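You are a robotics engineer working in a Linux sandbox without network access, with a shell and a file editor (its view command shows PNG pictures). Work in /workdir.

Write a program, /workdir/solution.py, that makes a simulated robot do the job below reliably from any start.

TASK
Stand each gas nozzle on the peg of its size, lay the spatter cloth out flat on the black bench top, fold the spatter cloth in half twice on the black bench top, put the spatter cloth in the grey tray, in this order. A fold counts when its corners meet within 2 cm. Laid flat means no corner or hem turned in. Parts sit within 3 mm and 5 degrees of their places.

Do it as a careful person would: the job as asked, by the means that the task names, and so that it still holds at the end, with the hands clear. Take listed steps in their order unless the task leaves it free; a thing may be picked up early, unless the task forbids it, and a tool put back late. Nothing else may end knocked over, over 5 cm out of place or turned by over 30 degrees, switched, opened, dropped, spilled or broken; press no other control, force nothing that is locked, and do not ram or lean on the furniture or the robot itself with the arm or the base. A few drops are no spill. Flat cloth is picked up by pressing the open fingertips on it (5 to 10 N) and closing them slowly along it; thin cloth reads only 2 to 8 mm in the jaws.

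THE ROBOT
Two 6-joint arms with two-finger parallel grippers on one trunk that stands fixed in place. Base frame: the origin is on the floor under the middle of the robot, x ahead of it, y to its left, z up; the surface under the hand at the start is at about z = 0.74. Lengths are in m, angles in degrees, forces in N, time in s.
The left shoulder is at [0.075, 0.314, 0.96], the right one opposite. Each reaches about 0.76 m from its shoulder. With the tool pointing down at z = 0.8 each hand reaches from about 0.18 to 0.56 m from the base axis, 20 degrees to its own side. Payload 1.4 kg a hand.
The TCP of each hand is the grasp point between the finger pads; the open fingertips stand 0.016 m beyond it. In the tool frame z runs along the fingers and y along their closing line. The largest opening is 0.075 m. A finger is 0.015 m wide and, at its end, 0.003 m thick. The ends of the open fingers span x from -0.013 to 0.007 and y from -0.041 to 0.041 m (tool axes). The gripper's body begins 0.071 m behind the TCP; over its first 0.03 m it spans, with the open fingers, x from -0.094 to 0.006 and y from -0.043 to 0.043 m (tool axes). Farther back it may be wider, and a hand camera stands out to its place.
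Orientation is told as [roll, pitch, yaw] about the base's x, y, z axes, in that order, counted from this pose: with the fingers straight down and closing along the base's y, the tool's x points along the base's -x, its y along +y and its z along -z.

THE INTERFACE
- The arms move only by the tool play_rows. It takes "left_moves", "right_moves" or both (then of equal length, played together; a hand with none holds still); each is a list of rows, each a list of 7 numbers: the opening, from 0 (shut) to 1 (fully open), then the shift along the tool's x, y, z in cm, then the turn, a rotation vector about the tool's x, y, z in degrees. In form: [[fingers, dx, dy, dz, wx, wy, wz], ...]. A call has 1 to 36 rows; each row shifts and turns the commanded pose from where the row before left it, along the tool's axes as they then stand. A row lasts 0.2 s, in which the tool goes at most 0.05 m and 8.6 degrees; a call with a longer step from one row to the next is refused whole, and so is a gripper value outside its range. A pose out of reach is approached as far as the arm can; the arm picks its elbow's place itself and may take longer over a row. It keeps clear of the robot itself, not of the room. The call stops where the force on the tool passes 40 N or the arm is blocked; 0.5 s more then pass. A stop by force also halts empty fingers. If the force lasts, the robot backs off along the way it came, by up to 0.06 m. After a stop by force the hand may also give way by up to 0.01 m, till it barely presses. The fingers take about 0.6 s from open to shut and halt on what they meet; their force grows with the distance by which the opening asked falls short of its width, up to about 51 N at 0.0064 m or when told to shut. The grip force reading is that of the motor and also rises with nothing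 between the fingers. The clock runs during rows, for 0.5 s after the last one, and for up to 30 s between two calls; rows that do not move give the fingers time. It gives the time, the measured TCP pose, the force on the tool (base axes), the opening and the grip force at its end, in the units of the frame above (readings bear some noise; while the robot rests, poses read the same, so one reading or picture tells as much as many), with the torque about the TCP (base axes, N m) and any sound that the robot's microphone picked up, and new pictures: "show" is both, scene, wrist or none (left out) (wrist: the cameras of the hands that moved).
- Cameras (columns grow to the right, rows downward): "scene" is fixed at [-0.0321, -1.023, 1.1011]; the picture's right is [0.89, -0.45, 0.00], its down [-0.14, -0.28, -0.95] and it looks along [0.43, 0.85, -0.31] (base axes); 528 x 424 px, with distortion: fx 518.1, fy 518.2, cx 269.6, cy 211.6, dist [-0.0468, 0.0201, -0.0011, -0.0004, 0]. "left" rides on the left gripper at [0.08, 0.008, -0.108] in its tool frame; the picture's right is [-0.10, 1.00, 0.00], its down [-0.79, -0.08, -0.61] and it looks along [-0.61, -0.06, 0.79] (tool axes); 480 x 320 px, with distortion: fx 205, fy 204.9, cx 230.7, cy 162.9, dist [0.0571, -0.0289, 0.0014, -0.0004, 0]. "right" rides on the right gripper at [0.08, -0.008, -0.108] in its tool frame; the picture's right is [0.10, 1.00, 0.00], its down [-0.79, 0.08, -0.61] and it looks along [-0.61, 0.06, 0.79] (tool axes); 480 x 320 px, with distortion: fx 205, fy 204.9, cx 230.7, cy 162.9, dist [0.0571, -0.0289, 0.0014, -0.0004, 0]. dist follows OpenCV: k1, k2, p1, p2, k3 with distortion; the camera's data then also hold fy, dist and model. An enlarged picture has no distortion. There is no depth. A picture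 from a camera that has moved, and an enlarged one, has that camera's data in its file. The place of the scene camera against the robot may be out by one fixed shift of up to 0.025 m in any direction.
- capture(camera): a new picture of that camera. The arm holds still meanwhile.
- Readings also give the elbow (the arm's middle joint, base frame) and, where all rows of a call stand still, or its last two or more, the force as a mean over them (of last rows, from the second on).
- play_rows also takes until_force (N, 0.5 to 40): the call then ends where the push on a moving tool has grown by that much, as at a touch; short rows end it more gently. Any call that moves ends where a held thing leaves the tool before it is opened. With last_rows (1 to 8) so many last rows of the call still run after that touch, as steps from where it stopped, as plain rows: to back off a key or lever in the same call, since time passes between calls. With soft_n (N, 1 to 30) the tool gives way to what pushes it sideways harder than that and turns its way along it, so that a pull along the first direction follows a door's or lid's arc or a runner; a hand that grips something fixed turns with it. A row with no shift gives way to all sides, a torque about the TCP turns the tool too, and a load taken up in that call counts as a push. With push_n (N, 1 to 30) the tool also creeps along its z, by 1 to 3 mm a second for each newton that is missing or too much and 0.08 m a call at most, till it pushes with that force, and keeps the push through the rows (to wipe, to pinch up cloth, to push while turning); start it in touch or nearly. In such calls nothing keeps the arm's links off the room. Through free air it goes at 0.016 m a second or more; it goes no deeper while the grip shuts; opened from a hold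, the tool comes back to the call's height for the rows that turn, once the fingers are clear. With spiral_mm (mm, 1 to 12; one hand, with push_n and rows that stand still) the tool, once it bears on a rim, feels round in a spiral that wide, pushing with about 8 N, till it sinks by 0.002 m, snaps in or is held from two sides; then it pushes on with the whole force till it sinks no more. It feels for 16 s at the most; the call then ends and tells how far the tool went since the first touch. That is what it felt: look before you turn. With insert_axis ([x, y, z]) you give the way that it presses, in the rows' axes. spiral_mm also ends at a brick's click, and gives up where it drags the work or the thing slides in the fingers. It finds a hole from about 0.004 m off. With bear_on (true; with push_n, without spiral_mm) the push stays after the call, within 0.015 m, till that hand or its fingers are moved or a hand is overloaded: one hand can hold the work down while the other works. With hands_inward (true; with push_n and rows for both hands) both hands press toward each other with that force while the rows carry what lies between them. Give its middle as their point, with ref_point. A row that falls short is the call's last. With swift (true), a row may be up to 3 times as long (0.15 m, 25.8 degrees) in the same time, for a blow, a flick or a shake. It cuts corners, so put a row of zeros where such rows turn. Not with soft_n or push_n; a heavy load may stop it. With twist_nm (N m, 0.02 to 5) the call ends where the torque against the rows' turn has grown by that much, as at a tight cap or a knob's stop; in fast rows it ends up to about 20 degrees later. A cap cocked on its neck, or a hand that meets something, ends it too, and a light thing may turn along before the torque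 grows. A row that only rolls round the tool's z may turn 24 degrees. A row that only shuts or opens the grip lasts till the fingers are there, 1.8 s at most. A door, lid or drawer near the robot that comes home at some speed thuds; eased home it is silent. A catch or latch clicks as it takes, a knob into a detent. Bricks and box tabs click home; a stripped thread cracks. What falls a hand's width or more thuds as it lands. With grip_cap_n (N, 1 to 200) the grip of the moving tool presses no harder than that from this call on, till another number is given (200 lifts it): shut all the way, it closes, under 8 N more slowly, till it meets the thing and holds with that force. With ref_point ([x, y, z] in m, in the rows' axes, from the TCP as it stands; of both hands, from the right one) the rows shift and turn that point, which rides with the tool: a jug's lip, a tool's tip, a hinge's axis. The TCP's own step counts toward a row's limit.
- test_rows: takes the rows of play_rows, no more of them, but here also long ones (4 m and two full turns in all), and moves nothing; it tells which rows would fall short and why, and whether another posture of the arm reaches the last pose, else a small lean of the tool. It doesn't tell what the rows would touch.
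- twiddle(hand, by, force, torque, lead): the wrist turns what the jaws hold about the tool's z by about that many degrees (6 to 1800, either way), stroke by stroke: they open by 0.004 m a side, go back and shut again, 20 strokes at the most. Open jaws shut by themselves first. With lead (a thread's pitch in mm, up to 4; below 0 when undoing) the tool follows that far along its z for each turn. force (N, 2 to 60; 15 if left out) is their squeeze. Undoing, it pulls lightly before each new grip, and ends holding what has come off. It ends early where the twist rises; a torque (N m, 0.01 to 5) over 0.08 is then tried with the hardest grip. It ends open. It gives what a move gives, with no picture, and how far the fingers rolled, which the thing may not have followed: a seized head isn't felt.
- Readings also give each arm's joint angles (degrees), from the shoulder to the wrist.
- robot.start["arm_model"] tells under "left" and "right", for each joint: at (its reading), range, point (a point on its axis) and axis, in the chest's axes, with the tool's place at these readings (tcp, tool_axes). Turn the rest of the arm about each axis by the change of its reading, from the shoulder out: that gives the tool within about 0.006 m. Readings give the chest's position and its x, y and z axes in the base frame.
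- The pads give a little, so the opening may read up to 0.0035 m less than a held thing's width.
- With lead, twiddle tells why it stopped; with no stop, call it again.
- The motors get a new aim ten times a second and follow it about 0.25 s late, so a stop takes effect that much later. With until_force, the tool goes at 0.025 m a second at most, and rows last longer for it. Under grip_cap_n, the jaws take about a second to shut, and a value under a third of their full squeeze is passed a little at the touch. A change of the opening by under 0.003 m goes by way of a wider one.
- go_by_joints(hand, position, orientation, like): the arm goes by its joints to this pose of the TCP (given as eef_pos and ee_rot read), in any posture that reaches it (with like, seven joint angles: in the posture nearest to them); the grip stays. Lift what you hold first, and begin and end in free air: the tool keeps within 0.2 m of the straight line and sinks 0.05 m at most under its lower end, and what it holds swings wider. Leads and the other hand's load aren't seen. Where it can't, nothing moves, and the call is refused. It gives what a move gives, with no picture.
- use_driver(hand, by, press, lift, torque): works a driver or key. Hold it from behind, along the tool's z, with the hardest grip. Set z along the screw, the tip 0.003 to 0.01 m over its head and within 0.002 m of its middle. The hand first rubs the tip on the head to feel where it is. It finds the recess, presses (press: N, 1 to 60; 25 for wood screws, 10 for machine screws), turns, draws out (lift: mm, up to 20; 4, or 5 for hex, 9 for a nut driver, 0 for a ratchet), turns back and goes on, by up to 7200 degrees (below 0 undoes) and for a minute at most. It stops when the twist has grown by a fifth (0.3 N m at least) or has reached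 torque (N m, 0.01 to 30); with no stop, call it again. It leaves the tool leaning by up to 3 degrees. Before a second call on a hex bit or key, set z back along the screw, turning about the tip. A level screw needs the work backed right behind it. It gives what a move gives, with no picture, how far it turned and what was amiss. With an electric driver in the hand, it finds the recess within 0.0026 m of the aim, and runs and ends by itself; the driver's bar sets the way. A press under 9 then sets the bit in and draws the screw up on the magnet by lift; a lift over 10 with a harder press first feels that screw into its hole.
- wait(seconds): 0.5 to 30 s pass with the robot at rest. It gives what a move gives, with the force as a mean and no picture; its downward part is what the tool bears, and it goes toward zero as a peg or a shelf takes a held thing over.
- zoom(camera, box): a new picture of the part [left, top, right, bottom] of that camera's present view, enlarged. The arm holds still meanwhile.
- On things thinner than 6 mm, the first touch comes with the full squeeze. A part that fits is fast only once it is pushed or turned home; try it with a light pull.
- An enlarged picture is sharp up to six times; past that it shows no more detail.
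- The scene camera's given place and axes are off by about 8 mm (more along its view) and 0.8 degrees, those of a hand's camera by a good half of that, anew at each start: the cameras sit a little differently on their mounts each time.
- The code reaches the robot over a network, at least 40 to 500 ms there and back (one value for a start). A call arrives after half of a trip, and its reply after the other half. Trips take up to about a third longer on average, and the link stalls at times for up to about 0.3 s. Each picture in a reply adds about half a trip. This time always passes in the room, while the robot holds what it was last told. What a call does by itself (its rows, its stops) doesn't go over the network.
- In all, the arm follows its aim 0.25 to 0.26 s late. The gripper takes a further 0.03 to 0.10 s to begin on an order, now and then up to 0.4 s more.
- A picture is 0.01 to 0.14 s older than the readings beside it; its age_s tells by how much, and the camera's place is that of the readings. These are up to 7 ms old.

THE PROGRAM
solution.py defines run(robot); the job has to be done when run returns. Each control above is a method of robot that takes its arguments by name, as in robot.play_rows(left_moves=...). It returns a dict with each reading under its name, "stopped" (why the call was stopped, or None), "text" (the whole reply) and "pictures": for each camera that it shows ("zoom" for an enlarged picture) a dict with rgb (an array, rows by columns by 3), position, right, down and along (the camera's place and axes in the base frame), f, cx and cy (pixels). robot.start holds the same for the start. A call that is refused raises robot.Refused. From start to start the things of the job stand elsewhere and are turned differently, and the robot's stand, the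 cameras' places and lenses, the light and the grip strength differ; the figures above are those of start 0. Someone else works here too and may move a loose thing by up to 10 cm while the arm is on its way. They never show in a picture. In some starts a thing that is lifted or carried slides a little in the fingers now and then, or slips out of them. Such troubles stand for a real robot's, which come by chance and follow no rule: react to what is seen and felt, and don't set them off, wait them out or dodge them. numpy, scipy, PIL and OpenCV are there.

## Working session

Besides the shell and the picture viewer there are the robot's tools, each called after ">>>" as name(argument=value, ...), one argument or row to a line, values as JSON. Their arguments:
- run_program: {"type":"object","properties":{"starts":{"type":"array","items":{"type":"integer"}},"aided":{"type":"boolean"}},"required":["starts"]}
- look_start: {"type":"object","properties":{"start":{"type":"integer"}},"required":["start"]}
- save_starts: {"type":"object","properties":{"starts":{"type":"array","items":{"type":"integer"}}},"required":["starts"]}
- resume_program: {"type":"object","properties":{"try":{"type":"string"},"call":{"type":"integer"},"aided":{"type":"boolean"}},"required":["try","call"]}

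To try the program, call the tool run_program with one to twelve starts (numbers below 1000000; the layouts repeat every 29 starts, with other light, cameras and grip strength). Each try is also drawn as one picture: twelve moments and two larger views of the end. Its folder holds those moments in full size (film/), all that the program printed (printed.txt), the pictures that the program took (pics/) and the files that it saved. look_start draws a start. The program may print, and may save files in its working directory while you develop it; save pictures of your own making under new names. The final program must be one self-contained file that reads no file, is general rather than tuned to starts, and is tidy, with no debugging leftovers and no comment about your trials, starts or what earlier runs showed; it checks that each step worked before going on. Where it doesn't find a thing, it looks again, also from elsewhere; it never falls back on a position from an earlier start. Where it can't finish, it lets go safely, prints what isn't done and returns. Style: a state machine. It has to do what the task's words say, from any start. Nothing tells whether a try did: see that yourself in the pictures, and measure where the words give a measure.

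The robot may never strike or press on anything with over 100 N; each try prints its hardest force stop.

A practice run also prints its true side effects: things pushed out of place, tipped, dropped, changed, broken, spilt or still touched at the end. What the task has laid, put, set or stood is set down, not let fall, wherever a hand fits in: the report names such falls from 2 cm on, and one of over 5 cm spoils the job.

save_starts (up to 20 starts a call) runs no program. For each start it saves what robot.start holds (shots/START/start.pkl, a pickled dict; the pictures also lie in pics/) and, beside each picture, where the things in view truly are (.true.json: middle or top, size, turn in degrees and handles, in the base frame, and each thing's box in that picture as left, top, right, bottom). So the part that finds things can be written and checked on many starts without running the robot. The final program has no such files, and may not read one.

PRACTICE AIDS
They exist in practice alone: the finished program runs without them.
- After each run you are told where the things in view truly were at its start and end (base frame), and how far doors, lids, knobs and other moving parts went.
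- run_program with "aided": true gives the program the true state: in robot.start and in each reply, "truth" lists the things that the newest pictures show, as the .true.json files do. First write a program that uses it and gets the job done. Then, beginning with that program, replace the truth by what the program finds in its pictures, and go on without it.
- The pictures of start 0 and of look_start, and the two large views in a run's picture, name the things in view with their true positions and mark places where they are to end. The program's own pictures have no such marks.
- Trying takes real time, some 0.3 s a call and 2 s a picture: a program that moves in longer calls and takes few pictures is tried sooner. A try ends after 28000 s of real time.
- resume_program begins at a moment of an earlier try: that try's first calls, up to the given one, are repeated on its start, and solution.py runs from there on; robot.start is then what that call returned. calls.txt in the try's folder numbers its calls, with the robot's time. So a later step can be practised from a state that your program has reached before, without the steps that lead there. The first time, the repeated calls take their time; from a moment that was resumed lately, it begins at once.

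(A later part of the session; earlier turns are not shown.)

```bash
cd /workdir; ls src dev | head -100; cat src/70_cloth.py
```

```text
dev:
ab.py
aim2.py
aimv.py
base.py
cal1.py
cal2.py
cal21.pkl
cal3.pkl
cal3.py
cal4.py
cal5.py
cal6.py
cal7.py
cal8.py
cal9.py
cals
crop.py
e1.py
e2.py
e3.py
fit0.py
hemtest.py
hook.py
last.sh
lg.py
lib.py
lint.py
lytest.py
m.py
mont.py
off.py
ov.py
pk.py
plot.py
sel.py
st1.py
st2.py
summ.py
top.py
tr.py
var
var_y10.txt
var_y10b.txt
var_y11.txt
var_y12.txt
var_y13.txt
var_y14.txt
var_y15.txt
vis.py
x.sh
x1.py
x10.py
x11.py
x12.py
x13.py
x14.py
x15.py
x16.py
x2.py
x3.py
x4.py
x5.py
x6.py
x7.py
x8.py
x9.py
xlib.py
y.sh
y1.py
y10.py
y11.py
y12.py
y13.py
y14.py
y15.py
y16.py
y17.py
y18.py
y19.py
y2.py
y20.py
y21.py
y22.py
y23.py
y24.py
y25.py
y26.py
y27.py
y28.py
y29.py
y3.py
y30.py
y4.py
y5.py
y6.py
y7.py
y8.py
y9.py
ycl.py


# ---------------------------------------------------------------- working the cloth

class Pinch:
    """How a corner is taken: the jaws' opening and where they are set against its hems."""

    def __init__(self, along, inward, top=0.0015, within=0.05, force=8.0):
        self.opening, self.force = 0.045, force
        self.along, self.inward, self.top, self.within = along, inward, top, within

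    def goal(self, arm, corner):
        """Both fingertips on the cloth, closing along the first hem."""
        place = corner.inside(self.along, self.inward)
        return place, arm.tilted(place, wrapped(heading(corner.ways[0]) + 90, 180))

    def find(self, view, guess):
        return guess.on_outline(cloth_edges(view, BENCH + self.top), self.within)

    def holds(self, arm):
        return arm.width > 0.0009


class FlapPinch(Pinch):
    """For a corner that lies on top of other cloth."""

    def find(self, view, guess):
        return guess.on_cloth(view)


class HemPinch(Pinch):
    """For a corner that may be rolled in."""

    def find(self, view, guess):
        return super().find(view, guess) or guess


class BlindPinch(Pinch):
    """For a place that is no true corner."""

    def find(self, view, guess):
        return guess


class EdgePinch:
    """One fingertip stands on the layers; the other pushes their edge toward it from the bench."""

    def __init__(self, opening, bite, rise, least):
        self.opening, self.bite, self.rise, self.least = opening, bite, rise, least
        self.top = max(0.002, rise / 2)

    def goal(self, edge, R):
        inward = edge.ways[1]
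        slope = self.rise / self.opening * np.sign(R[:2, 1] @ inward)
        return edge.inside(0, self.bite - self.opening / 2), turn(rolling_axis(R) * slope) @ R

    def holds(self, arm):
        return arm.width > self.least


class Hold:
    """A long hem in both hands: their distance and how much sooner each lands."""

    def __init__(self, span, leads=(0.0, 0.0)):
        self.span, self.leads = span, leads


class ClothWork:
    """Lays the cloth flat, folds it and puts it in the tray."""

    HEM, FREE_CORNER = Pinch(0.033, 0.013), HemPinch(0.033, 0.013, within=0.06)
    NEAR_HEM, FAR_HEM = HemPinch(0.033, 0.013), HemPinch(0.033, 0.04)
    FLAPS = [FlapPinch(0.031, inward, top=0.003, force=force)
             for inward, force in ((0.0125, 4.5), (0.01, 3.5), (0.0125, 3.5))]
    TOP_HEM = HemPinch(0.033, 0.02, top=0.003, force=4.5)
    TIP = BlindPinch(0.035, 0.0)
    END = EdgePinch(0.055, 0.044, 0.0025, 0.0009)

    def __init__(self, left, right, room):
        self.left, self.right, self.room = left, right, room
        self.arms = (left, right)
        self.hands = Hands(left, right)
        self.near = max(0.24, room.strip.point(-PLATE[0] / 2)[0] + 0.003)
        self.middle = room.strip.p[1] - 0.275
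        self.passes = []  # which hems have been laid so far
        self.depth = SHORT  # how far the bench is free ahead of the near hem's place
        self.wiped = []  # the corners so treated since the last pass
        self.drawn = False  # whether the far hem has been drawn out since the last pass
        self.misses = 0  # pinches of the folded cloth that left a layer behind
        self.seek_flaps = True
        self.leads = {left: 0.005, right: 0.005}  # of the pinch for the first fold past a side's middle

    # ---- looking

    def other(self, arm):
        return self.left if arm is self.right else self.right

    def look(self, arm, around=None, margin=0.0):
        view = arm.look(around, margin)
        view.hide(self.room.strip.space())
        for body in self.other(arm).bodies():
            view.hide(body)
        return view

    def find_tray(self):
        for x, y, yaw in ((0.08, -0.28, -80), (0.0, -0.42, 0), (0.1, -0.1, -80), (0.15, -0.5, -20)):
            view = self.right.look_from([self.near + x, self.middle + y, 1.01], yaw, 0.0)
            self.room.add(view)
            tray = Tray(view)
            if tray.found:
                self.room.tray = tray
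                return
        raise Trouble('the tray is not to be seen')

    def look_ahead(self):
        """Maps the back of the bench from the side, where the fingers do not hide it."""
        self.right.park()
        self.left.reach_out([self.near + 0.17, max(self.middle - 0.1, -0.08), 0.99], -85, 0.0)
        self.room.add(self.look(self.left))

    def outline_from(self, arm, lie, size, z=BENCH + 0.002):
        """The outline of cloth of about this size and lie, from as many places as it takes to see it whole."""
        self.other(arm).park()
        views, places = [], round_the_corners(rectangle(*lie, *size), 0.025) if lie else None
        for attempt in range(4):
            if places is None:
                arm.reach_out([self.near + 0.05 * attempt, max(self.middle + 0.04, -0.06), 0.99],
                              -20 * attempt, 0.0)
            else:
                arm.travel(*arm.vantage(places, self.near + 0.28), grip=0.0)
            views.append(self.look(arm))
            self.room.add(views[-1])
            outline = Outline(views[-1:], z)
            if outline.found and outline.whole:
                return outline
            outline = Outline(views, z)
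            if outline.found and outline.whole and attempt:
                break
            if outline.found:
                places = round_the_corners(outline.polygon(), 0.02 + 0.015 * attempt)
        if not outline.found:
            raise Trouble('the cloth is not to be seen')
        return outline

    def overview(self, lie=None):
        """The outline of the open or once folded cloth."""
        return self.outline_from(self.left, lie, (LONG, SHORT / 2))

    def find_corner(self, arm, guess, pinch):
        """The corner as seen from where the hand is, else from the sides."""
        for yaw in (None, -70 * arm.side, 0, 70 * arm.side):
            if yaw is None and not clear_of_stand(arm.camera(), guess.p - [0.02, 0]):
                continue
            if yaw is not None:
                place = [max(guess.p[0], 0.27), guess.p[1] + 0.02 * np.sign(yaw)]
                arm.travel(*arm.stretched(place, 0.11, pointing(yaw)), height=0.86)
            corner = pinch.find(self.look(arm, [at(guess.p, BENCH)], pinch.within + 0.04), guess)
            if corner is not None:
                return corner
        raise Trouble('a corner of the cloth is not where it was')

    # ---- taking hold

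    def clear_of_things(self, arm, corner, pinch):
        """The corner, moved along its hem till the fingers there stay off the tray and the strip."""
        clearance, body = self.room.clearances(), gripper_points(pinch.opening)

        def room(moved):
            place, R = pinch.goal(arm, moved)
            points = body @ R.T + tips_at(place, 0.0, R)[0]
            return min(clearance(points[points[:, 2] < BENCH + TRAY_HEIGHT + 0.005]).min(), 0.01)

        options = [Corner(corner.inside(shift, 0), corner.ways) for shift in np.arange(0, 0.085, 0.01)]
        return max(options, key=room)

    def take(self, corners, pinch):
        """Pinches the cloth at a corner for each arm named; gives the corners as they were taken."""
        corners, taken = dict(corners), {}
        todo = list(corners)
        for attempt in range(3):
            hands = Hands(*todo)
            hands.hover([pinch.goal(arm, corners[arm]) for arm in todo], 0.075, pinch.opening)
            for arm in todo:
                corners[arm] = self.find_corner(arm, corners[arm], pinch)
                taken[arm] = self.clear_of_things(arm, corners[arm], pinch)
            hands.pinch([pinch.goal(arm, taken[arm]) for arm in todo], pinch.opening,
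                        pinch.force + 1.5 * attempt, pinch.top)
            todo = [arm for arm in todo if not pinch.holds(arm)]
            if not todo:
                return taken
            Hands(*todo).let_go(pinch.opening, 0.04)
        raise Trouble('the fingers get no hold on the cloth')

    def carry(self, hands, legs, step=0.025):
        hands.go(legs, 0.0, step)
        if min(arm.width for arm in hands.arms) < 0.0004:
            raise Trouble('the cloth has slipped out')

    def put_down(self):
        """Lays whatever cloth the hands hold on the bench and takes them off it."""
        clearance = self.room.clearances()
        holding = [arm for arm in self.arms if arm.grip == 0 and arm.width > 0.0004]
        if holding:
            tips = [arm.tips() for arm in holding]
            back = np.clip(min(tip[0] for tip in tips) - self.near, 0, tips[0][2] - BENCH)
            places = [tip[:2] - [back, 0] for tip in tips]
            Hands(*holding).follow([[
                tips_at(place, 0.012 if clearance([place])[0] > 0.03 else 0.045, arm.pose()[1])
                for arm, place in zip(holding, places)]], 0.0, 0.015)
            Hands(*holding).let_go()
        for arm in self.arms:
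            if arm.tips()[2] < BENCH + 0.06:
                Hands(arm).rise(0.08, arm.grip)

    def abreast(self, places, height, axes):
        """Poses with the fingertips over two places, both tilted forward as far as reach asks."""
        for tilt in range(0, 91, 5):
            forward = turn([0, -np.radians(tilt), 0])
            poses = [tips_at(place, height, forward @ R) for place, R in zip(places, axes)]
            if all(arm.reaches(*pose) for arm, pose in zip(self.arms, poses)):
                return poses
        raise Trouble('the hands do not reach far enough')

    # ---- laying flat

    def choose_place(self):
        """Picks the place for the flat cloth that leaves the most room round it."""
        clearance = self.room.clearances()

        def worth(y):
            sides = round_trip(rectangle((self.near + SHORT / 2 - 0.015, y), 0, SHORT - 0.03, LONG))
            rooms = np.minimum(clearance(sides), 0.04)
            return rooms[sides[:, 0] < self.near + 0.28].min() + 0.3 * rooms.min() - 0.05 * abs(y)

        self.middle = max(self.room.strip.p[1] - np.arange(0.24, 0.34, 0.004), key=worth)
        clearance = self.room.clearances(low_things=False)
        hem = np.array([self.near, self.middle]) + np.linspace([0, -LONG / 2], [0, LONG / 2], 30)
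        self.depth = max([depth for depth in np.arange(0.3, 0.351, 0.005)
                          if clearance(hem + [depth, 0]).min() > 0.02], default=0.3)

    def take_flap(self, arm, flap, other, free):
        """Pinches the flap, and tugs at it while the other hand watches that the free corner stays."""
        outward = unit(free.p - flap.p)
        other.reach_out([max(free.p[0], 0.26), free.p[1] + 0.07 * other.side, 0.9], 0, 0.6)

        def extent():
            return (cloth_edges(self.look(other)) @ outward).max(initial=-1.0)

        for pinch in self.FLAPS:
            flap = self.take({arm: flap}, pinch)[arm]
            place, R, before = arm.tips()[:2], arm.pose()[1], extent()
            self.carry(Hands(arm), [[tips_at(place, 0.03, R)], [tips_at(place - outward * 0.03, 0.05, R)]], 0.015)
            if before - extent() < 0.012:
                return
            self.carry(Hands(arm), [[tips_at(place, height, R)] for height in (0.03, 0.012)], 0.015)
            Hands(arm).let_go(pinch.opening, 0.06)
        raise Trouble('the flap does not come up by itself')

    def take_turned_hem(self, free, flap):
        """Takes the free corner and the flap that the other end of its long hem forms."""
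        first, second = self.arms if flap.p[1] > free.p[1] else self.arms[::-1]
        self.take_flap(first, Corner(flap.p, flap.ways[::-1]), second, free)
        R = first.pose()[1]
        aside = first.stretched(free.inside(0.32, 0.08), 0.12, pointing(heading(rolling_axis(R)) / 2))
        self.carry(Hands(first), [[aside]], 0.02)
        taken = self.take({second: free}, self.FREE_CORNER)[second]
        Hands(second).rise(0.1, 0.0)
        short = max(0.0, (taken.p - free.p) @ free.ways[0] - 0.005)
        return Hold(0.36 - short, [self.TURNED * (arm is first) for arm in self.arms])

    def take_hem(self, ends, pinch):
        self.take(zip(self.arms, ends), pinch)
        span = min(0.372, length(self.left.tips() - self.right.tips()) + 0.005)
        return Hold(span)

    def widest_tips(self, outline):
        """Two tips of the outline, far apart and in reach, each with its way inward."""
        pairs = [sorted(pair, key=lambda end: -end.p[1]) for pair in outline.vertex_pairs(0.13, LONG)]
        if not pairs:
            raise Trouble('the cloth lies in a heap')
        ends = max(pairs, key=lambda pair: pair[0].p[1] - pair[1].p[1] - 0.3 * max(end.p[0] for end in pair))
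        return [Corner(end.p, [unit(outline.hull.mean(0) - end.p), end.ways[1]]) for end in ends]

    TURNED = 0.055  # the lead of a hand that holds its corner turned over
    # ways of a held hem in stages: ahead of the near hem's place, height, and backward tilt
    DRAPE = [[(0.04, 0.1, 0)], [(0.12, 0.2, 0), (0.22, 0.34, 0), (0.35, 0.34, 0), (0.35, 0.31, 0)],
             [(0.26, 0.265, 0), (0.17, 0.2, 20), (0.09, 0.115, 25), (-0.005, 0.035, 8)], [(0.013, 0.009, 0)]]
    NEAR_LIFT = [[(0.04, 0.11, 0)], [(-0.005, 0.035, 0)], [(0.013, 0.009, 0)]]
    FAR_LIFT = [[(0.33, 0.08, 0)], [(0.305, 0.049, 0)], [(0.285, 0.009, 0)]]

    def held_out(self, path, hold):
        """Legs that hold a long hem out across the cloth's place; the tilt lines the pinch up with the cloth."""
        return [self.abreast([(self.near + x * self.depth / SHORT + lead * (height < 0.2),
                               self.middle + arm.side * hold.span / 2)
                              for arm, lead in zip(self.arms, hold.leads)],
                             height, [pointing(0, 0 if lead else -back) for lead in hold.leads])
                for x, height, back in path]

    def lay(self, way, hold):
        """Takes the held hem along its way, no wider than the cloth allows; gives where it lets go.

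        The hands land moving inward, so that the corners beyond the fingers trail outward.
        """
        self.wiped, self.drawn = [], False
        self.hands.follow(self.held_out(way[0], hold), 0.0)
        allowed = length(self.left.tips() - self.right.tips())
< truncated lines 408-547 >
...edge.p) @ np.array(edge.ways).T).T
        inward = inward[(np.abs(along) < 0.015) & (np.abs(inward) < 0.05)]
        if len(inward) == 0:
            raise Trouble('an edge of the cloth is not where it was')
        return Corner(edge.inside(0, np.median(inward)), edge.ways)

    def measure_sides(self, corners):
        """The two corners and the middle of each hand's side, as that hand sees them."""
        sides = {self.left: (corners[0], corners[3]), self.right: (corners[1], corners[2])}
        middles = [self.middle_of(*ends, -arm.side) for arm, ends in sides.items()]
        self.hands.hover([(edge.inside(0, 0.02), arm.tilted(edge.p, heading(edge.ways[1])))
                          for arm, edge in zip(self.arms, middles)], 0.078, self.RIDGE)
        for k, (arm, ends) in enumerate(sides.items()):
            edges = cloth_edges(self.look(arm), BENCH + 0.0015)
            sides[arm] = [end.on_outline(edges, 0.05, (0.012, 0.07)) or end for end in ends]
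            middles[k] = self.onto_edge(self.middle_of(*sides[arm], -arm.side), edges)
        return sides, middles

    def imbalance(self, arm, ends):
        """How much longer the near half of the held side is than the far half, or None."""
        edges, tips = cloth_edges(self.look(arm), BENCH + 0.0015), arm.tips()[:2]
        guesses = [Corner(end.p + unit(tips - end.p) * self.RIDGE, end.ways) for end in ends]
        near, far = (guess.on_outline(edges, 0.05, (0.008, 0.05)) for guess in guesses)
        if near is None or far is None or max(near.blunt, far.blunt) > 0.008:
            return None
        return length(near.p - tips) - length(far.p - tips)

    def take_middles(self, corners):
        """Pinches up a ridge at the middle of each short side; gives the places."""
        sides, middles = self.measure_sides(corners)
        places = [edge.inside(self.leads[arm], 0.02) for arm, edge in zip(self.arms, middles)]
        goals = {arm: (place, arm.tilted(place, heading(edge.ways[1])))
                 for arm, place, edge in zip(self.arms, places, middles)}
        todo = list(self.arms)
        for attempt in range(3):
            Hands(*todo).hover([goals[arm] for arm in todo], 0.06, self.RIDGE)
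            Hands(*todo).pinch([goals[arm] for arm in todo], self.RIDGE, 8.0 + attempt, 0.0015)
            todo = [arm for arm in todo if not self.HEM.holds(arm)]
            if not todo:
                break
            Hands(*todo).let_go(self.RIDGE, 0.04)
        self.carry(self.hands, [[tips_at(place, 0.06, R) for place, R in goals.values()]], 0.015)
        imbalances = [self.imbalance(arm, sides[arm]) or 0.0 for arm in self.arms]
        if np.abs(imbalances).max() > 0.027:
            for arm, imbalance in zip(self.arms, imbalances):
                self.leads[arm] -= 0.18 * imbalance
            raise Trouble('the cloth is not held at its middle')
        return places

    def fold_first(self, corners):
        """Lifts the cloth by the middles of its short sides and lays it down toward the robot.

        The hands come down along an arc, so that both halves trail behind the crease.
        """
        self.passes = ['spread']
        places = self.take_middles(corners)
        end = np.array([max(0.28, self.near), self.middle])
        span = length(self.left.tips()[:2] - self.right.tips()[:2]) + 0.004
        hang = (SHORT - self.RIDGE) / 2 + 0.002
        axes = [pointing(heading(places[1] - places[0]) + half) for half in (0, 180)]
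        self.carry(self.hands, [self.abreast(places, height, axes) for height in (0.09, hang + 0.05)], 0.02)

        def leg(share, height):
            tilt = turn([0, -np.radians(25 * max(share, 0)), 0])
            return self.abreast([end + [(hang + 0.09) * (1 - share), arm.side * span / 2]
                                 for arm in self.arms], height,
                                [tilt @ pointing(-90 * arm.side) for arm in self.arms])

        run_up = min(0.12, (self.near - 0.225) * 2.5)
        self.carry(self.hands, [leg(-run_up, hang + 0.05), leg(0.0, hang + 0.03)], 0.02)
        self.carry(self.hands, [leg(share, 0.012 + (hang - 0.012) * rise)
                                for share, rise in self.LAYING], 0.015)
        self.hands.let_go(0.025)

    @staticmethod
    def is_halved(corners):
        """Whether the outline, seen along the crease, is that of the cloth with its corners met."""
        near, crease, far, hems = side_lengths(corners) - [SHORT / 2, LONG] * 2
        return (max(abs(near), abs(far)) < 0.017 and abs(near + far) < 0.022 and abs(crease) < 0.025
                and -0.02 < hems < 0.035 and max(corner.blunt for corner in corners) < 0.03)

    @staticmethod
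    def is_still_halved(outline):
        size = np.sort(cv2.minAreaRect(outline.hull.astype(np.float32))[1])
        return abs(size[0] - SHORT / 2 - 0.02) < 0.05 and abs(size[1] - LONG) < 0.08

    # ---- turning on the bench

    def slide_round(self, start, ends, size, fingers, top):
        """Slides the folded cloth from a (middle, yaw) to the best of the (cost, middle, yaw)."""
        clearance = self.room.clearances()

        def room(middle, yaw):
            sides = round_trip(rectangle(middle, yaw, *size))
            return min(clearance(sides).min(), sides[:, 0].min() - self.near + 0.04, 0.02)

        _, *end = max(ends, key=lambda option: room(*option[1:]) - option[0])
        offsets = np.mgrid[-4:5, -4:9].reshape(2, -1).T * 0.01
        legs = []
        for share in np.linspace(0, 1, 7):
            middle, yaw = (first + (last - first) * share for first, last in zip(start, end))
            if 0 < share < 1:
                middle = middle + max(offsets, key=lambda o: room(middle + o, yaw) - 0.3 * length(o))
            goals = [fingers(arm, middle, yaw, share) for arm in self.arms]
            legs.append([(place, arm.stretched(place, 0.0, R)[1])
                         for arm, (place, R) in zip(self.arms, goals)])
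        self.hands.slide(legs, top)
        return end

    def turn_lengthways(self, corners):
        """Turns the once folded cloth till its long side points ahead."""
        def fingers(arm, middle, yaw, share):
            place = middle - direction(yaw) * 0.125 * arm.side
            return place, arm.leaning(at(place, 0), pointing(yaw + 45 - 45 * arm.side), 20 * share)

        self.look_ahead()
        ends = []
        for y, yaw in itertools.product(self.middle + np.arange(-0.2, 0.15, 0.01), range(-35, 1, 5)):
            box = rectangle((0.0, y), yaw, LONG, SHORT / 2)
            if box[0, 1] < self.room.strip.p[1] - 0.17:
                x = self.near - 0.015 - box[:, 0].min()
                ends.append((1e-4 * abs(yaw + 10) + 0.05 * abs(y), np.array([x, y]), yaw))
        return self.slide_round(middle_and_yaw(corners), ends, (LONG, SHORT / 2), fingers, 0.003)

    def turn_to_tray(self, corners):
        """Turns the twice folded cloth till its last crease faces the tray."""
        def fingers(arm, middle, yaw, share):
            return middle + direction(yaw + 40) * 0.085 * arm.side, pointing(np.clip(yaw - 50, -50, 55))

        tray = self.room.tray
        ends = [(4e-4 * abs(off) + 0.1 * (far - 0.3) + 0.1 * abs(aside),
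                 tray.p + direction(tray.yaw + 90 + off) * far + [aside, 0], tray.yaw + 90 + off)
                for off in range(-20, 21, 5) for far in (0.3, 0.32) for aside in (-0.03, 0, 0.03)]
        return self.slide_round(middle_and_yaw(corners), ends, (LONG / 2, SHORT / 2), fingers, 0.005)

    # ---- the second fold

    INSET = 0.022  # of the fingers from the long sides
    DRAW = 0.9
    OVER = np.array([-0.004, 0.007])

    def facing(self, places, height, way):
        """Poses of both hands that face each other and close along the way."""
        return [tips_at(place, height, pointing(heading(way) - 90 * arm.side, 28))
                for arm, place in zip(self.arms, places)]

    def take_end(self, corners, way, pinch):
        """Pinches all layers at the near end; gives the corners as they lay."""
        ends = list(corners[:2])
        axes = [R for _, R in self.facing([end.p for end in ends], 0.0, way)]

        def goals():
            return [pinch.goal(Corner(end.p - across(way) * arm.side * self.INSET, [across(way), way]), R)
                    for arm, end, R in zip(self.arms, ends, axes)]

        self.hands.hover(goals(), 0.06, pinch.opening)
        for k, arm in enumerate(self.arms):
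            edges = cloth_edges(self.look(arm, [at(ends[k].p, BENCH)], 0.07), BENCH + pinch.top * 1.5)
            ends[k] = ends[k].on_outline(edges, 0.05) or ends[k]
        self.hands.pinch(goals(), pinch.opening, 9.0, pinch.top, [way * self.DRAW] * 2, pinch.rise)
        return ends

    def find_far_end(self, guesses, within):
        """The far corners, each as its own hand sees it, else as the other hand does."""
        edges = [cloth_edges(self.look(arm)) for arm in self.arms]
        return [guess.on_outline(edges[k], within, (0.01, 0.06))
                or guess.on_outline(edges[1 - k], within, (0.01, 0.06))
                for k, guess in enumerate(guesses)]

    def fold_second(self, corners):
        """Carries the near end over onto the far end, which the lift first draws into reach."""
        way = unit(corners[0].ways[1] + corners[1].ways[1])
        ends = self.take_end(corners, way, self.END)
        tips = np.array([arm.tips()[:2] for arm in self.arms])
        holds = np.array([[(end.p - place) @ way, (place - ends[0].p) @ across(way)]
                          for place, end in zip(tips, ends)]) + self.OVER
        base = tips - way * max(0.0, tips[:, 0].min() - 0.265) / way[0]
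        self.carry(self.hands, [self.facing(tips, 0.05, way)], 0.015)
        self.carry(self.hands, [self.facing(base + way * ahead, height, way) for ahead, height in
                                ((0.0, 0.1), (0.0, 0.25), (0.01, 0.17), (0.06, 0.12))], 0.02)
        far = [Corner(place + way * 0.24 + across(way) * arm.side * 0.025,
                      [-across(way) * arm.side, -way]) for arm, place in zip(self.arms, base)]
        for within, path in ((0.1, ((0.08, 0.08), (0.035, 0.045))), (0.03, ((0.012, 0.022), (0.0, 0.018)))):
            found = self.find_far_end(far, within)
            if found[0] is None and within > 0.05:
                raise Trouble('the far end of the cloth is not to be seen')
            far[0] = found[0] or far[0]
            if None not in found and abs(length(found[0].p - found[1].p) - SHORT / 2) < 0.03:
                way = -across(unit(found[0].p - found[1].p))
            far[1] = Corner(far[0].p - across(way) * SHORT / 2, far[1].ways)
            goals = far[0].p + holds @ np.array([way, across(way)])
            self.carry(self.hands, [self.facing(goals - way * short, height, way) for short, height in path],
                       0.015)
        self.hands.follow([self.facing(goals, 0.016, way)], 0.0, 0.01)
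        self.shed(goals, way)
        return far[0].p - way * LONG / 4 - across(way) * SHORT / 4, heading(way)

    def shed(self, places, way):
        """Opens the jaws and draws them forward off the end, which lays it out."""
        self.hands.play(self.hands.grips([0.1, 0.2, 0.3, 0.3]))
        self.hands.go([self.facing(places + way * ahead, up, way)
                       for ahead, up in ((0.025, 0.016), (0.05, 0.02), (0.07, 0.05), (0.05, 0.11))], 0.3, 0.01)

    def wipe(self, corners):
        """Holds the cloth down where its creases meet and strokes the layers out to their corners."""
        hub, way = corners[1].p, unit(corners[3].p - corners[0].p + corners[2].p - corners[1].p)
        slant, far = unit(corners[3].p - hub), length(corners[3].p - hub)
        axes = [R for _, R in self.facing([hub, hub], 0.0, direction(min(heading(way), 0)))]
        path = [(place, self.left.stretched(place, 0.0, axes[0])[1])
                for place in hub + np.linspace(0.16, far + 0.005, 5)[:, None] * slant]
        self.stroke(self.left, path, (hub + slant * 0.04, axes[1]), 0.005, 3)

    # ---- into the tray

    # of each try: how far from the crease's middle, the packet's height, and the least width that will do
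    CREASE_PINCHES = [(-0.02, 0.008, 0.008), (-0.03, 0.006, 0.008), (0.0, 0.006, 0.006), (-0.02, 0.008, 0.002)]

    def packet(self, lie):
        """The outline of the twice folded cloth."""
        return self.outline_from(self.right, lie, (LONG / 2, SHORT / 2), BENCH + 0.005)

    @staticmethod
    def is_quartered(corners, slack=1.0):
        lengths = side_lengths(corners) - [SHORT / 2 + 0.005, LONG / 2 + 0.008] * 2
        return np.abs(lengths).max() < 0.025 * slack

    def faces_tray(self, corners):
        middle, yaw = middle_and_yaw(corners)
        tray = self.room.tray
        return abs(yaw - 90 - tray.yaw) < 32 and abs((middle - tray.p) @ across(tray.way)) < 0.08

    def is_in_tray(self):
        """Whether the whole outline of the cloth is seen inside the tray's rim."""
        tray = self.room.tray
        self.right.reach_out(at(tray.p - [0.08, 0], 0.98), 0, 0.0)
        outline = Outline([self.look(self.right)], BENCH + 0.015)
        if not outline.found:
            raise Trouble('the cloth is not to be seen')
        extent = np.abs((outline.hull - tray.p) @ np.array([tray.way, across(tray.way)]).T).max()
        return extent < TRAY_SIDE / 2 + 0.012

    def put_in_tray(self, corners):
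        """Draws the folded cloth by the middle of its last crease low over the tray's rim."""
        arm, tray = self.right, self.room.tray
        shift, rise, least = self.CREASE_PINCHES[min(self.misses, len(self.CREASE_PINCHES) - 1)]
        pinch = EdgePinch(0.058, 0.042, rise, least)
        hands, edge = Hands(arm), self.middle_of(corners[0], corners[1], 1)
        edge.p = edge.inside(shift, 0)
        if self.room.clearances()([edge.inside(0, -0.02)])[0] < 0.015:
            raise Trouble('the folded cloth lies too near the tray')
        R = arm.tilted(edge.p, heading(edge.ways[0]))
        hands.hover([pinch.goal(edge, R)], 0.075, pinch.opening)
        edge = self.onto_edge(edge, cloth_edges(self.look(arm, [at(edge.p, BENCH)], 0.07), BENCH + 0.008))
        hands.pinch([pinch.goal(edge, R)], pinch.opening, 13.0, pinch.top, [edge.ways[1] * self.DRAW], pinch.rise)
        if not pinch.holds(arm):
            hands.let_go(pinch.opening)
            self.misses += 1
            raise Trouble('the fingers do not hold all layers of the cloth')
        start, end = arm.tips()[:2], tray.p + tray.way * 0.09
        yaws = heading(edge.ways[0]), tray.yaw
        legs = [[arm.stretched(start + (end - start) * share, height,
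                               pointing(np.interp(share, (0, 1), yaws)))]
                for share, height in ((0.0, 0.03), (0.05, 0.07), (0.2, 0.08), (0.8, 0.08), (1.0, 0.05),
                                      (1.0, 0.022))]
        self.carry(hands, legs[:5], 0.02)
        self.carry(hands, legs[5:], 0.015)
        hands.let_go(0.026, 0.14)
```

```bash
cd /workdir; cat src/90_job.py; cat dev/y30.py; cat dev/y.sh
```

```text
# ---------------------------------------------------------------- the job

class Job:
    """The state machine. A state does one step or check and gives the next state."""

    STEPS = ('stand the nozzles on their pegs', 'lay the cloth flat', 'fold the cloth once',
             'fold the cloth twice', 'put the cloth in the tray')

    def __init__(self, robot):
        link = Link(robot)
        self.left, self.right = Arm(link, 'left'), Arm(link, 'right')
        self.troubles = (Trouble, robot.Refused)
        self.nozzles = self.cloth = self.outline = self.corners = self.lie = None
        self.done = 0  # of the steps
        # how often a state may be entered, and the state that follows trouble in it
        self.rules = {
            self.survey: (3, self.survey),
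            self.find_nozzles: (12, self.find_nozzles),
            self.move_nozzle: (20, self.find_nozzles),
            self.find_tray: (2, self.find_tray),
            self.check_flat: (36, self.check_flat),
            self.spread_out: (7, self.check_flat),
            self.lay_near_hem: (12, self.check_flat),
            self.lay_far_hem: (5, self.check_flat),
            self.draw_far_hem: (8, self.check_flat),
            self.wipe_corner: (20, self.check_flat),
            self.fold_first: (5, self.check_flat),
            self.check_halved: (12, self.check_halved),
            self.unfold: (3, self.check_flat),
            self.turn_lengthways: (5, self.check_halved),
            self.fold_second: (4, self.check_halved),
            self.wipe: (8, self.check_quartered),
            self.check_quartered: (12, self.check_quartered),
            self.turn_to_tray: (3, self.check_quartered),
            self.put_in_tray: (5, self.wipe),
            self.check_tray: (3, self.check_tray),
        }

    def run(self, state):
        visits = collections.Counter()
        while state is not None and visits[state] < self.rules[state][0]:
            visits[state] += 1
            try:
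                state = state()
            except self.troubles as trouble:
                print(f'{state.__name__}: {trouble}')
                self.free_hands()
                state = self.rules[state][1]
        self.free_hands()
        for arm in (self.left, self.right):
            arm.park()
        if self.done < len(self.STEPS):
            print('Not done:', '; '.join(self.STEPS[self.done:]))

    def free_hands(self):
        work = self.cloth or self.nozzles
        if work is not None:
            work.put_down()

    # ---- the nozzles

    def survey(self):
        survey = Survey(self.left, self.right)
        if not survey.make():
            raise Trouble('the peg strip is not seen well enough')
        self.right.park()
        self.nozzles = NozzleWork(self.left, survey.strip, Room(survey.strip))
        return self.find_nozzles

    def find_nozzles(self):
        self.nozzles.search()
        if len(self.nozzles.seated) == len(SIZES):
            self.done = 1
            return self.find_tray
        if not self.nozzles.loose:
            raise Trouble('a nozzle is not to be seen')
        return self.move_nozzle

    def move_nozzle(self):
        self.nozzles.move_one()
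        return self.move_nozzle if self.nozzles.loose else self.find_nozzles

    # ---- the cloth

    def find_tray(self):
        self.left.park()
        self.cloth = ClothWork(self.left, self.right, self.nozzles.room)
        self.cloth.find_tray()
        self.cloth.look_ahead()
        return self.check_flat

    def check_flat(self):
        if len(self.cloth.passes) % 3 == 1:
            self.cloth.find_tray()
        self.outline = self.cloth.overview()
        self.corners, self.done = self.outline.corners(), 1
        if not self.cloth.is_spread(self.outline, self.corners):
            return self.spread_out
        if not self.cloth.is_flat(self.corners):
            if self.cloth.corner_to_wipe(self.corners) is not None:
                return self.wipe_corner
            if self.cloth.far_hem_is_loose(self.corners):
                return self.draw_far_hem
            return self.lay_far_hem if self.cloth.far_hem_is_due(self.corners) else self.lay_near_hem
        self.done = 2
        return self.fold_first

    def spread_out(self):
        self.cloth.spread_out(self.outline)
        return self.check_flat

    def lay_near_hem(self):
        self.cloth.lay_near_hem(self.corners)
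        return self.check_flat

    def lay_far_hem(self):
        self.cloth.lay_far_hem(self.corners)
        return self.check_flat

    def draw_far_hem(self):
        self.cloth.draw_far_hem(self.corners)
        return self.check_flat

    def wipe_corner(self):
        self.cloth.wipe_corner(self.corners, self.cloth.corner_to_wipe(self.corners))
        return self.check_flat

    def fold_first(self):
        self.lie = None
        self.cloth.fold_first(self.corners)
        return self.check_halved

    def check_halved(self):
        self.outline = self.cloth.overview(self.lie)
        yaw = self.outline.lengthways(-45)
        self.corners = self.outline.corners(yaw)
        self.lie = middle_and_yaw(self.corners)
        if not (self.cloth.is_halved(self.corners) or self.done == 3 and self.cloth.is_still_halved(self.outline)):
            return self.unfold
        self.done = 3
        return self.turn_lengthways if yaw < -45 else self.fold_second

    def unfold(self):
        self.cloth.spread_out(self.outline, across(direction(middle_and_yaw(self.corners)[1])))
        return self.check_flat

    def turn_lengthways(self):
        self.lie = self.cloth.turn_lengthways(self.corners)
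        return self.check_halved

    def fold_second(self):
        self.lie = self.cloth.fold_second(self.corners)
        return self.wipe

    def look_at_packet(self):
        self.corners = self.cloth.packet(self.lie).corners(self.lie[1])
        self.lie = middle_and_yaw(self.corners)

    def wipe(self):
        self.look_at_packet()
        self.cloth.wipe(self.corners)
        return self.check_quartered

    def check_quartered(self):
        self.look_at_packet()
        if self.done < 4 and not self.cloth.is_quartered(self.corners, 1.5):
            return self.wipe
        self.done = 4
        self.cloth.find_tray()
        return self.put_in_tray if self.cloth.faces_tray(self.corners) else self.turn_to_tray

    def turn_to_tray(self):
        self.lie = self.cloth.turn_to_tray(self.corners)
        return self.check_quartered

    def put_in_tray(self):
        self.cloth.put_in_tray(self.corners)
        return self.check_tray

    def check_tray(self):
        if self.cloth.is_in_tray():
            self.done = 5


def run(robot):
    job = Job(robot)
    job.run(job.survey)
exec(open('/workdir/dev/yj.py').read())
def go(y):
    J = setup(y, False)
    J.rules[J.spread_out] = (3, J.check_flat); J.rules[J.check_flat] = (10, J.check_flat)
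    J.rules[J.fold_first] = (2, J.check_flat); J.rules[J.unfold] = (1, J.check_flat); J.rules[J.wipe] = (3, J.check_quartered)
    J.run(J.survey)
#!/bin/bash
# y.sh experiment.py : lib + hook + ylib + experiment
cd /workdir; python - <<P > /tmp/model.py
import pickle; print('MODEL =',repr(pickle.load(open('shots/0/start.pkl','rb'))['arm_model']))
P
cat src/[1-9]*.py dev/hook.py /tmp/model.py dev/ylib.py $1 > solution.py; python -m py_compile solution.py
```

```bash
cd /workdir; awk 'NR>=305 && NR<=470' src/70_cloth.py | sed -n '1,170p'
```

```text
        self.hands.follow(self.held_out(way[0], hold), 0.0)
        allowed = length(self.left.tips() - self.right.tips())
        if allowed < hold.span - 0.02:
            hold.span = allowed - 0.01
        for stage in way[1:-1]:
            self.carry(self.hands, self.held_out(stage, hold), 0.023)
        hold.span -= 0.02
        self.carry(self.hands, self.held_out(way[-1], hold), 0.01)
        places = [arm.tips()[:2] for arm in self.arms]
        self.hands.let_go(0.045, 0.07)
        return places

    def smooth(self, places, out, beyond=(0.0, 0.0), draws=(0.012, 0.012)):
        """Presses on both corners of a hem, which lie so far beyond the places, and draws them out and apart."""
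        corners = []
        for arm, place in zip(self.arms, places):
            guess = Corner(place + np.multiply(beyond, [out, arm.side]),
                           [np.array([0.0, -arm.side]), np.array([-out, 0.0])])
            corners.append(self.find_corner(arm, guess, self.NEAR_HEM))
        starts = [corner.inside(0.013, 0.016) for corner in corners]
        pull = np.clip((LONG - length(corners[0].p - corners[1].p)) / 2, 0, 0.04) + 0.01
        ends = [start + unit(starts[0] - starts[1]) * pull * arm.side + [out * draw, 0]
                for arm, start, draw in zip(self.arms, starts, draws)]
        axes = [arm.tilted(end, 0) if out > 0 else pointing(0, least_tilt(end, 0))
                for arm, end in zip(self.arms, ends)]
        self.hands.slide([[(start + (end - start) * share, R) for start, end, R in zip(starts, ends, axes)]
                          for share in (0.0, 0.5, 1.0)], 0.0015, 3.0)

    def spread_out(self, outline, open_side=None):
        """Hangs the cloth by a long hem and lays it down toward the robot.

        Of a folded cloth, the hem on its open side is taken; else a hem that faces the robot.
        """
        self.choose_place()
        self.passes.append('spread')
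        facing = np.array([-1.0, 0.0]) if open_side is None else open_side
        hems = [(flaw, ends) for flaw, ends in outline.whole_hems() if ends[0].ways[1] @ facing < 0.5]
        turned = outline.turned_hem()
        if hems:
            hold = self.take_hem(min(hems, key=lambda hem: hem[0])[1], self.HEM if open_side is None else self.TOP_HEM)
        elif turned and self.seek_flaps:
            self.seek_flaps = False
            hold = self.take_turned_hem(*turned)
        else:
            hold = self.take_hem(self.widest_tips(outline), self.TIP)
        self.seek_flaps = True
        self.lay(self.DRAPE, hold)

    def lay_near_hem(self, corners):
        """Lifts the near hem, so that it falls open and draws the cloth taut, and smooths it."""
        settled = min(corner.p[0] for corner in corners[2:]) > self.near + 0.27
        way = self.NEAR_LIFT if settled or self.passes[-1:] == ['far'] else self.DRAPE
        self.passes.append('near')
        self.choose_place()
        self.smooth(self.lay(way, self.take_hem(corners[:2], self.NEAR_HEM)), -1, (0.02, 0.025))

    def lay_far_hem(self, corners):
        """Lifts the far hem a little, so that what is tucked under falls out, and smooths it."""
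        self.passes.append('far')
        self.smooth(self.lay(self.FAR_LIFT, self.take_hem(corners[:1:-1], self.FAR_HEM)), 1, (0.065, 0.025))

    def draw_far_hem(self, corners):
        """Smooths the far hem where it lies."""
        self.drawn = True
        places = [corner.p for corner in corners[:1:-1]]
        self.hands.hover([(place - [0.03, 0.03 * arm.side], arm.tilted(place, 0))
                          for arm, place in zip(self.arms, places)], 0.075, self.HEM.opening)
        lacks = np.clip(SHORT - side_lengths(corners)[[3, 1]], 0, 0.03)
        room = self.near + self.depth + 0.01 - np.array(places)[:, 0]
        self.smooth(places, 1, draws=np.clip(lacks + 0.006, 0, np.maximum(room, 0.0)))

    def wipe_corner(self, corners, k):
        """Holds the cloth down near its middle and strokes it out toward one corner."""
        self.wiped.append(k)
        arm, places = self.arms[k in (1, 2)], flat_places(corners)
        other, middle = self.other(arm), places.mean(0)
        slant = unit(places[k] - middle)
        path = middle + np.linspace(0.13, 0.28, 6)[:, None] * slant
        free = (self.room.clearances()(path) > 0.012) & (path[:, 0] > self.near - 0.02)
        path = path[:max(2, free.sum())]
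        R = arm.tilted(path[-1], 0)
        self.stroke(arm, [(place, R) for place in path],
                    (middle - slant * 0.07, pointing(-90 * other.side, 28)), 0.0015, 1)

    def stroke(self, arm, path, pin, top, count):
        """Strokes along a path of (place, axes) while the other hand holds the cloth down at the pin."""
        holder = Hands(self.other(arm))
        self.hands.hover([path[0] if each is arm else pin for each in self.arms], 0.06, 0.0)
        holder.set_down([pin], top + 0.001, 12.0)
        for _ in range(count):
            Hands(arm).slide([[goal] for goal in path], top, 2.0)
        holder.lift_off(12.0)

    @staticmethod
    def is_spread(outline, corners):
        """Whether the cloth lies open and square to the robot, whatever its hems do."""
        lacks = [LONG, SHORT] * 2 - side_lengths(corners)
        return (-0.04 < lacks.min() and lacks.max() < 0.15 and outline.area > 0.75 * LONG * SHORT
                and abs(middle_and_yaw(corners)[1]) < 30)

    def flaws(self, corners):
        """Whether the near hem, the far hem and the short sides show a turned-in part or a ridge."""
        slack = 0.002 * np.clip(len(self.passes) - 2, 0, 6)
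        excess = side_lengths(corners) - [LONG, SHORT] * 2
        wrong = (excess < np.array([-0.011, -0.007] * 2) - slack) | (excess > 0.026 + slack)
        blunt = [corner.blunt > 0.014 + slack for corner in corners]
        return wrong[0] or any(blunt[:2]), wrong[2] or any(blunt[2:]), wrong[1] or wrong[3]

    def is_flat(self, corners):
        return self.passes[-1:] == ['near'] and not any(self.flaws(corners))

    def corner_to_wipe(self, corners):
        """The number of a corner that falls well short of its place, or None."""
        gaps = np.linalg.norm(flat_places(corners) - [corner.p for corner in corners], axis=1)
        due = [k for k in range(4) if gaps[k] > 0.045 and k not in self.wiped]
        pleated = side_lengths(corners)[1::2].max() < SHORT - 0.045
        return max(due, key=gaps.item) if due and not pleated and self.passes[-1:] != ['far'] else None

    def far_hem_is_loose(self, corners):
        """Whether the near hem lies well and the far corners lie open, but not far enough out."""
        near, far, sides = self.flaws(corners)
        return (self.passes[-1:] == ['near'] and not self.drawn and not near and (far or sides)
                and max(corner.blunt for corner in corners[2:]) < 0.03)

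    def far_hem_is_due(self, corners):
        near, far, _ = self.flaws(corners)
        return self.passes[-2:] == ['near'] * 2 or (self.passes[-1:] == ['near'] and (far or not near))

    # ---- the first fold

    RIDGE = 0.045  # the jaws' opening for a pinch in the middle of a side
    LAYING = [(0.12, 0.99), (0.32, 0.88), (0.56, 0.65), (0.8, 0.28), (1.0, 0.0)]

    @staticmethod
    def middle_of(first, second, side):
        """The middle of the edge between two corners; the cloth lies on this side of it."""
        way = unit(second.p - first.p)
        return Corner((first.p + second.p) / 2, [way, across(way) * side])

    @staticmethod
    def onto_edge(edge, edges):
        along, inward = ((edges - edge.p) @ np.array(edge.ways).T).T
        inward = inward[(np.abs(along) < 0.015) & (np.abs(inward) < 0.05)]
        if len(inward) == 0:
            raise Trouble('an edge of the cloth is not where it was')
        return Corner(edge.inside(0, np.median(inward)), edge.ways)

    def measure_sides(self, corners):
        """The two corners and the middle of each hand's side, as that hand sees them."""
        sides = {self.left: (corners[0], corners[3]), self.right: (corners[1], corners[2])}
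        middles = [self.middle_of(*ends, -arm.side) for arm, ends in sides.items()]
        self.hands.hover([(edge.inside(0, 0.02), arm.tilted(edge.p, heading(edge.ways[1])))
                          for arm, edge in zip(self.arms, middles)], 0.078, self.RIDGE)
        for k, (arm, ends) in enumerate(sides.items()):
            edges = cloth_edges(self.look(arm), BENCH + 0.0015)
            sides[arm] = [end.on_outline(edges, 0.05, (0.012, 0.07)) or end for end in ends]
            middles[k] = self.onto_edge(self.middle_of(*sides[arm], -arm.side), edges)
        return sides, middles

    def imbalance(self, arm, ends):
        """How much longer the near half of the held side is than the far half, or None."""
        edges, tips = cloth_edges(self.look(arm), BENCH + 0.0015), arm.tips()[:2]
        guesses = [Corner(end.p + unit(tips - end.p) * self.RIDGE, end.ways) for end in ends]
        near, far = (guess.on_outline(edges, 0.05, (0.008, 0.05)) for guess in guesses)
        if near is None or far is None or max(near.blunt, far.blunt) > 0.008:
            return None
```

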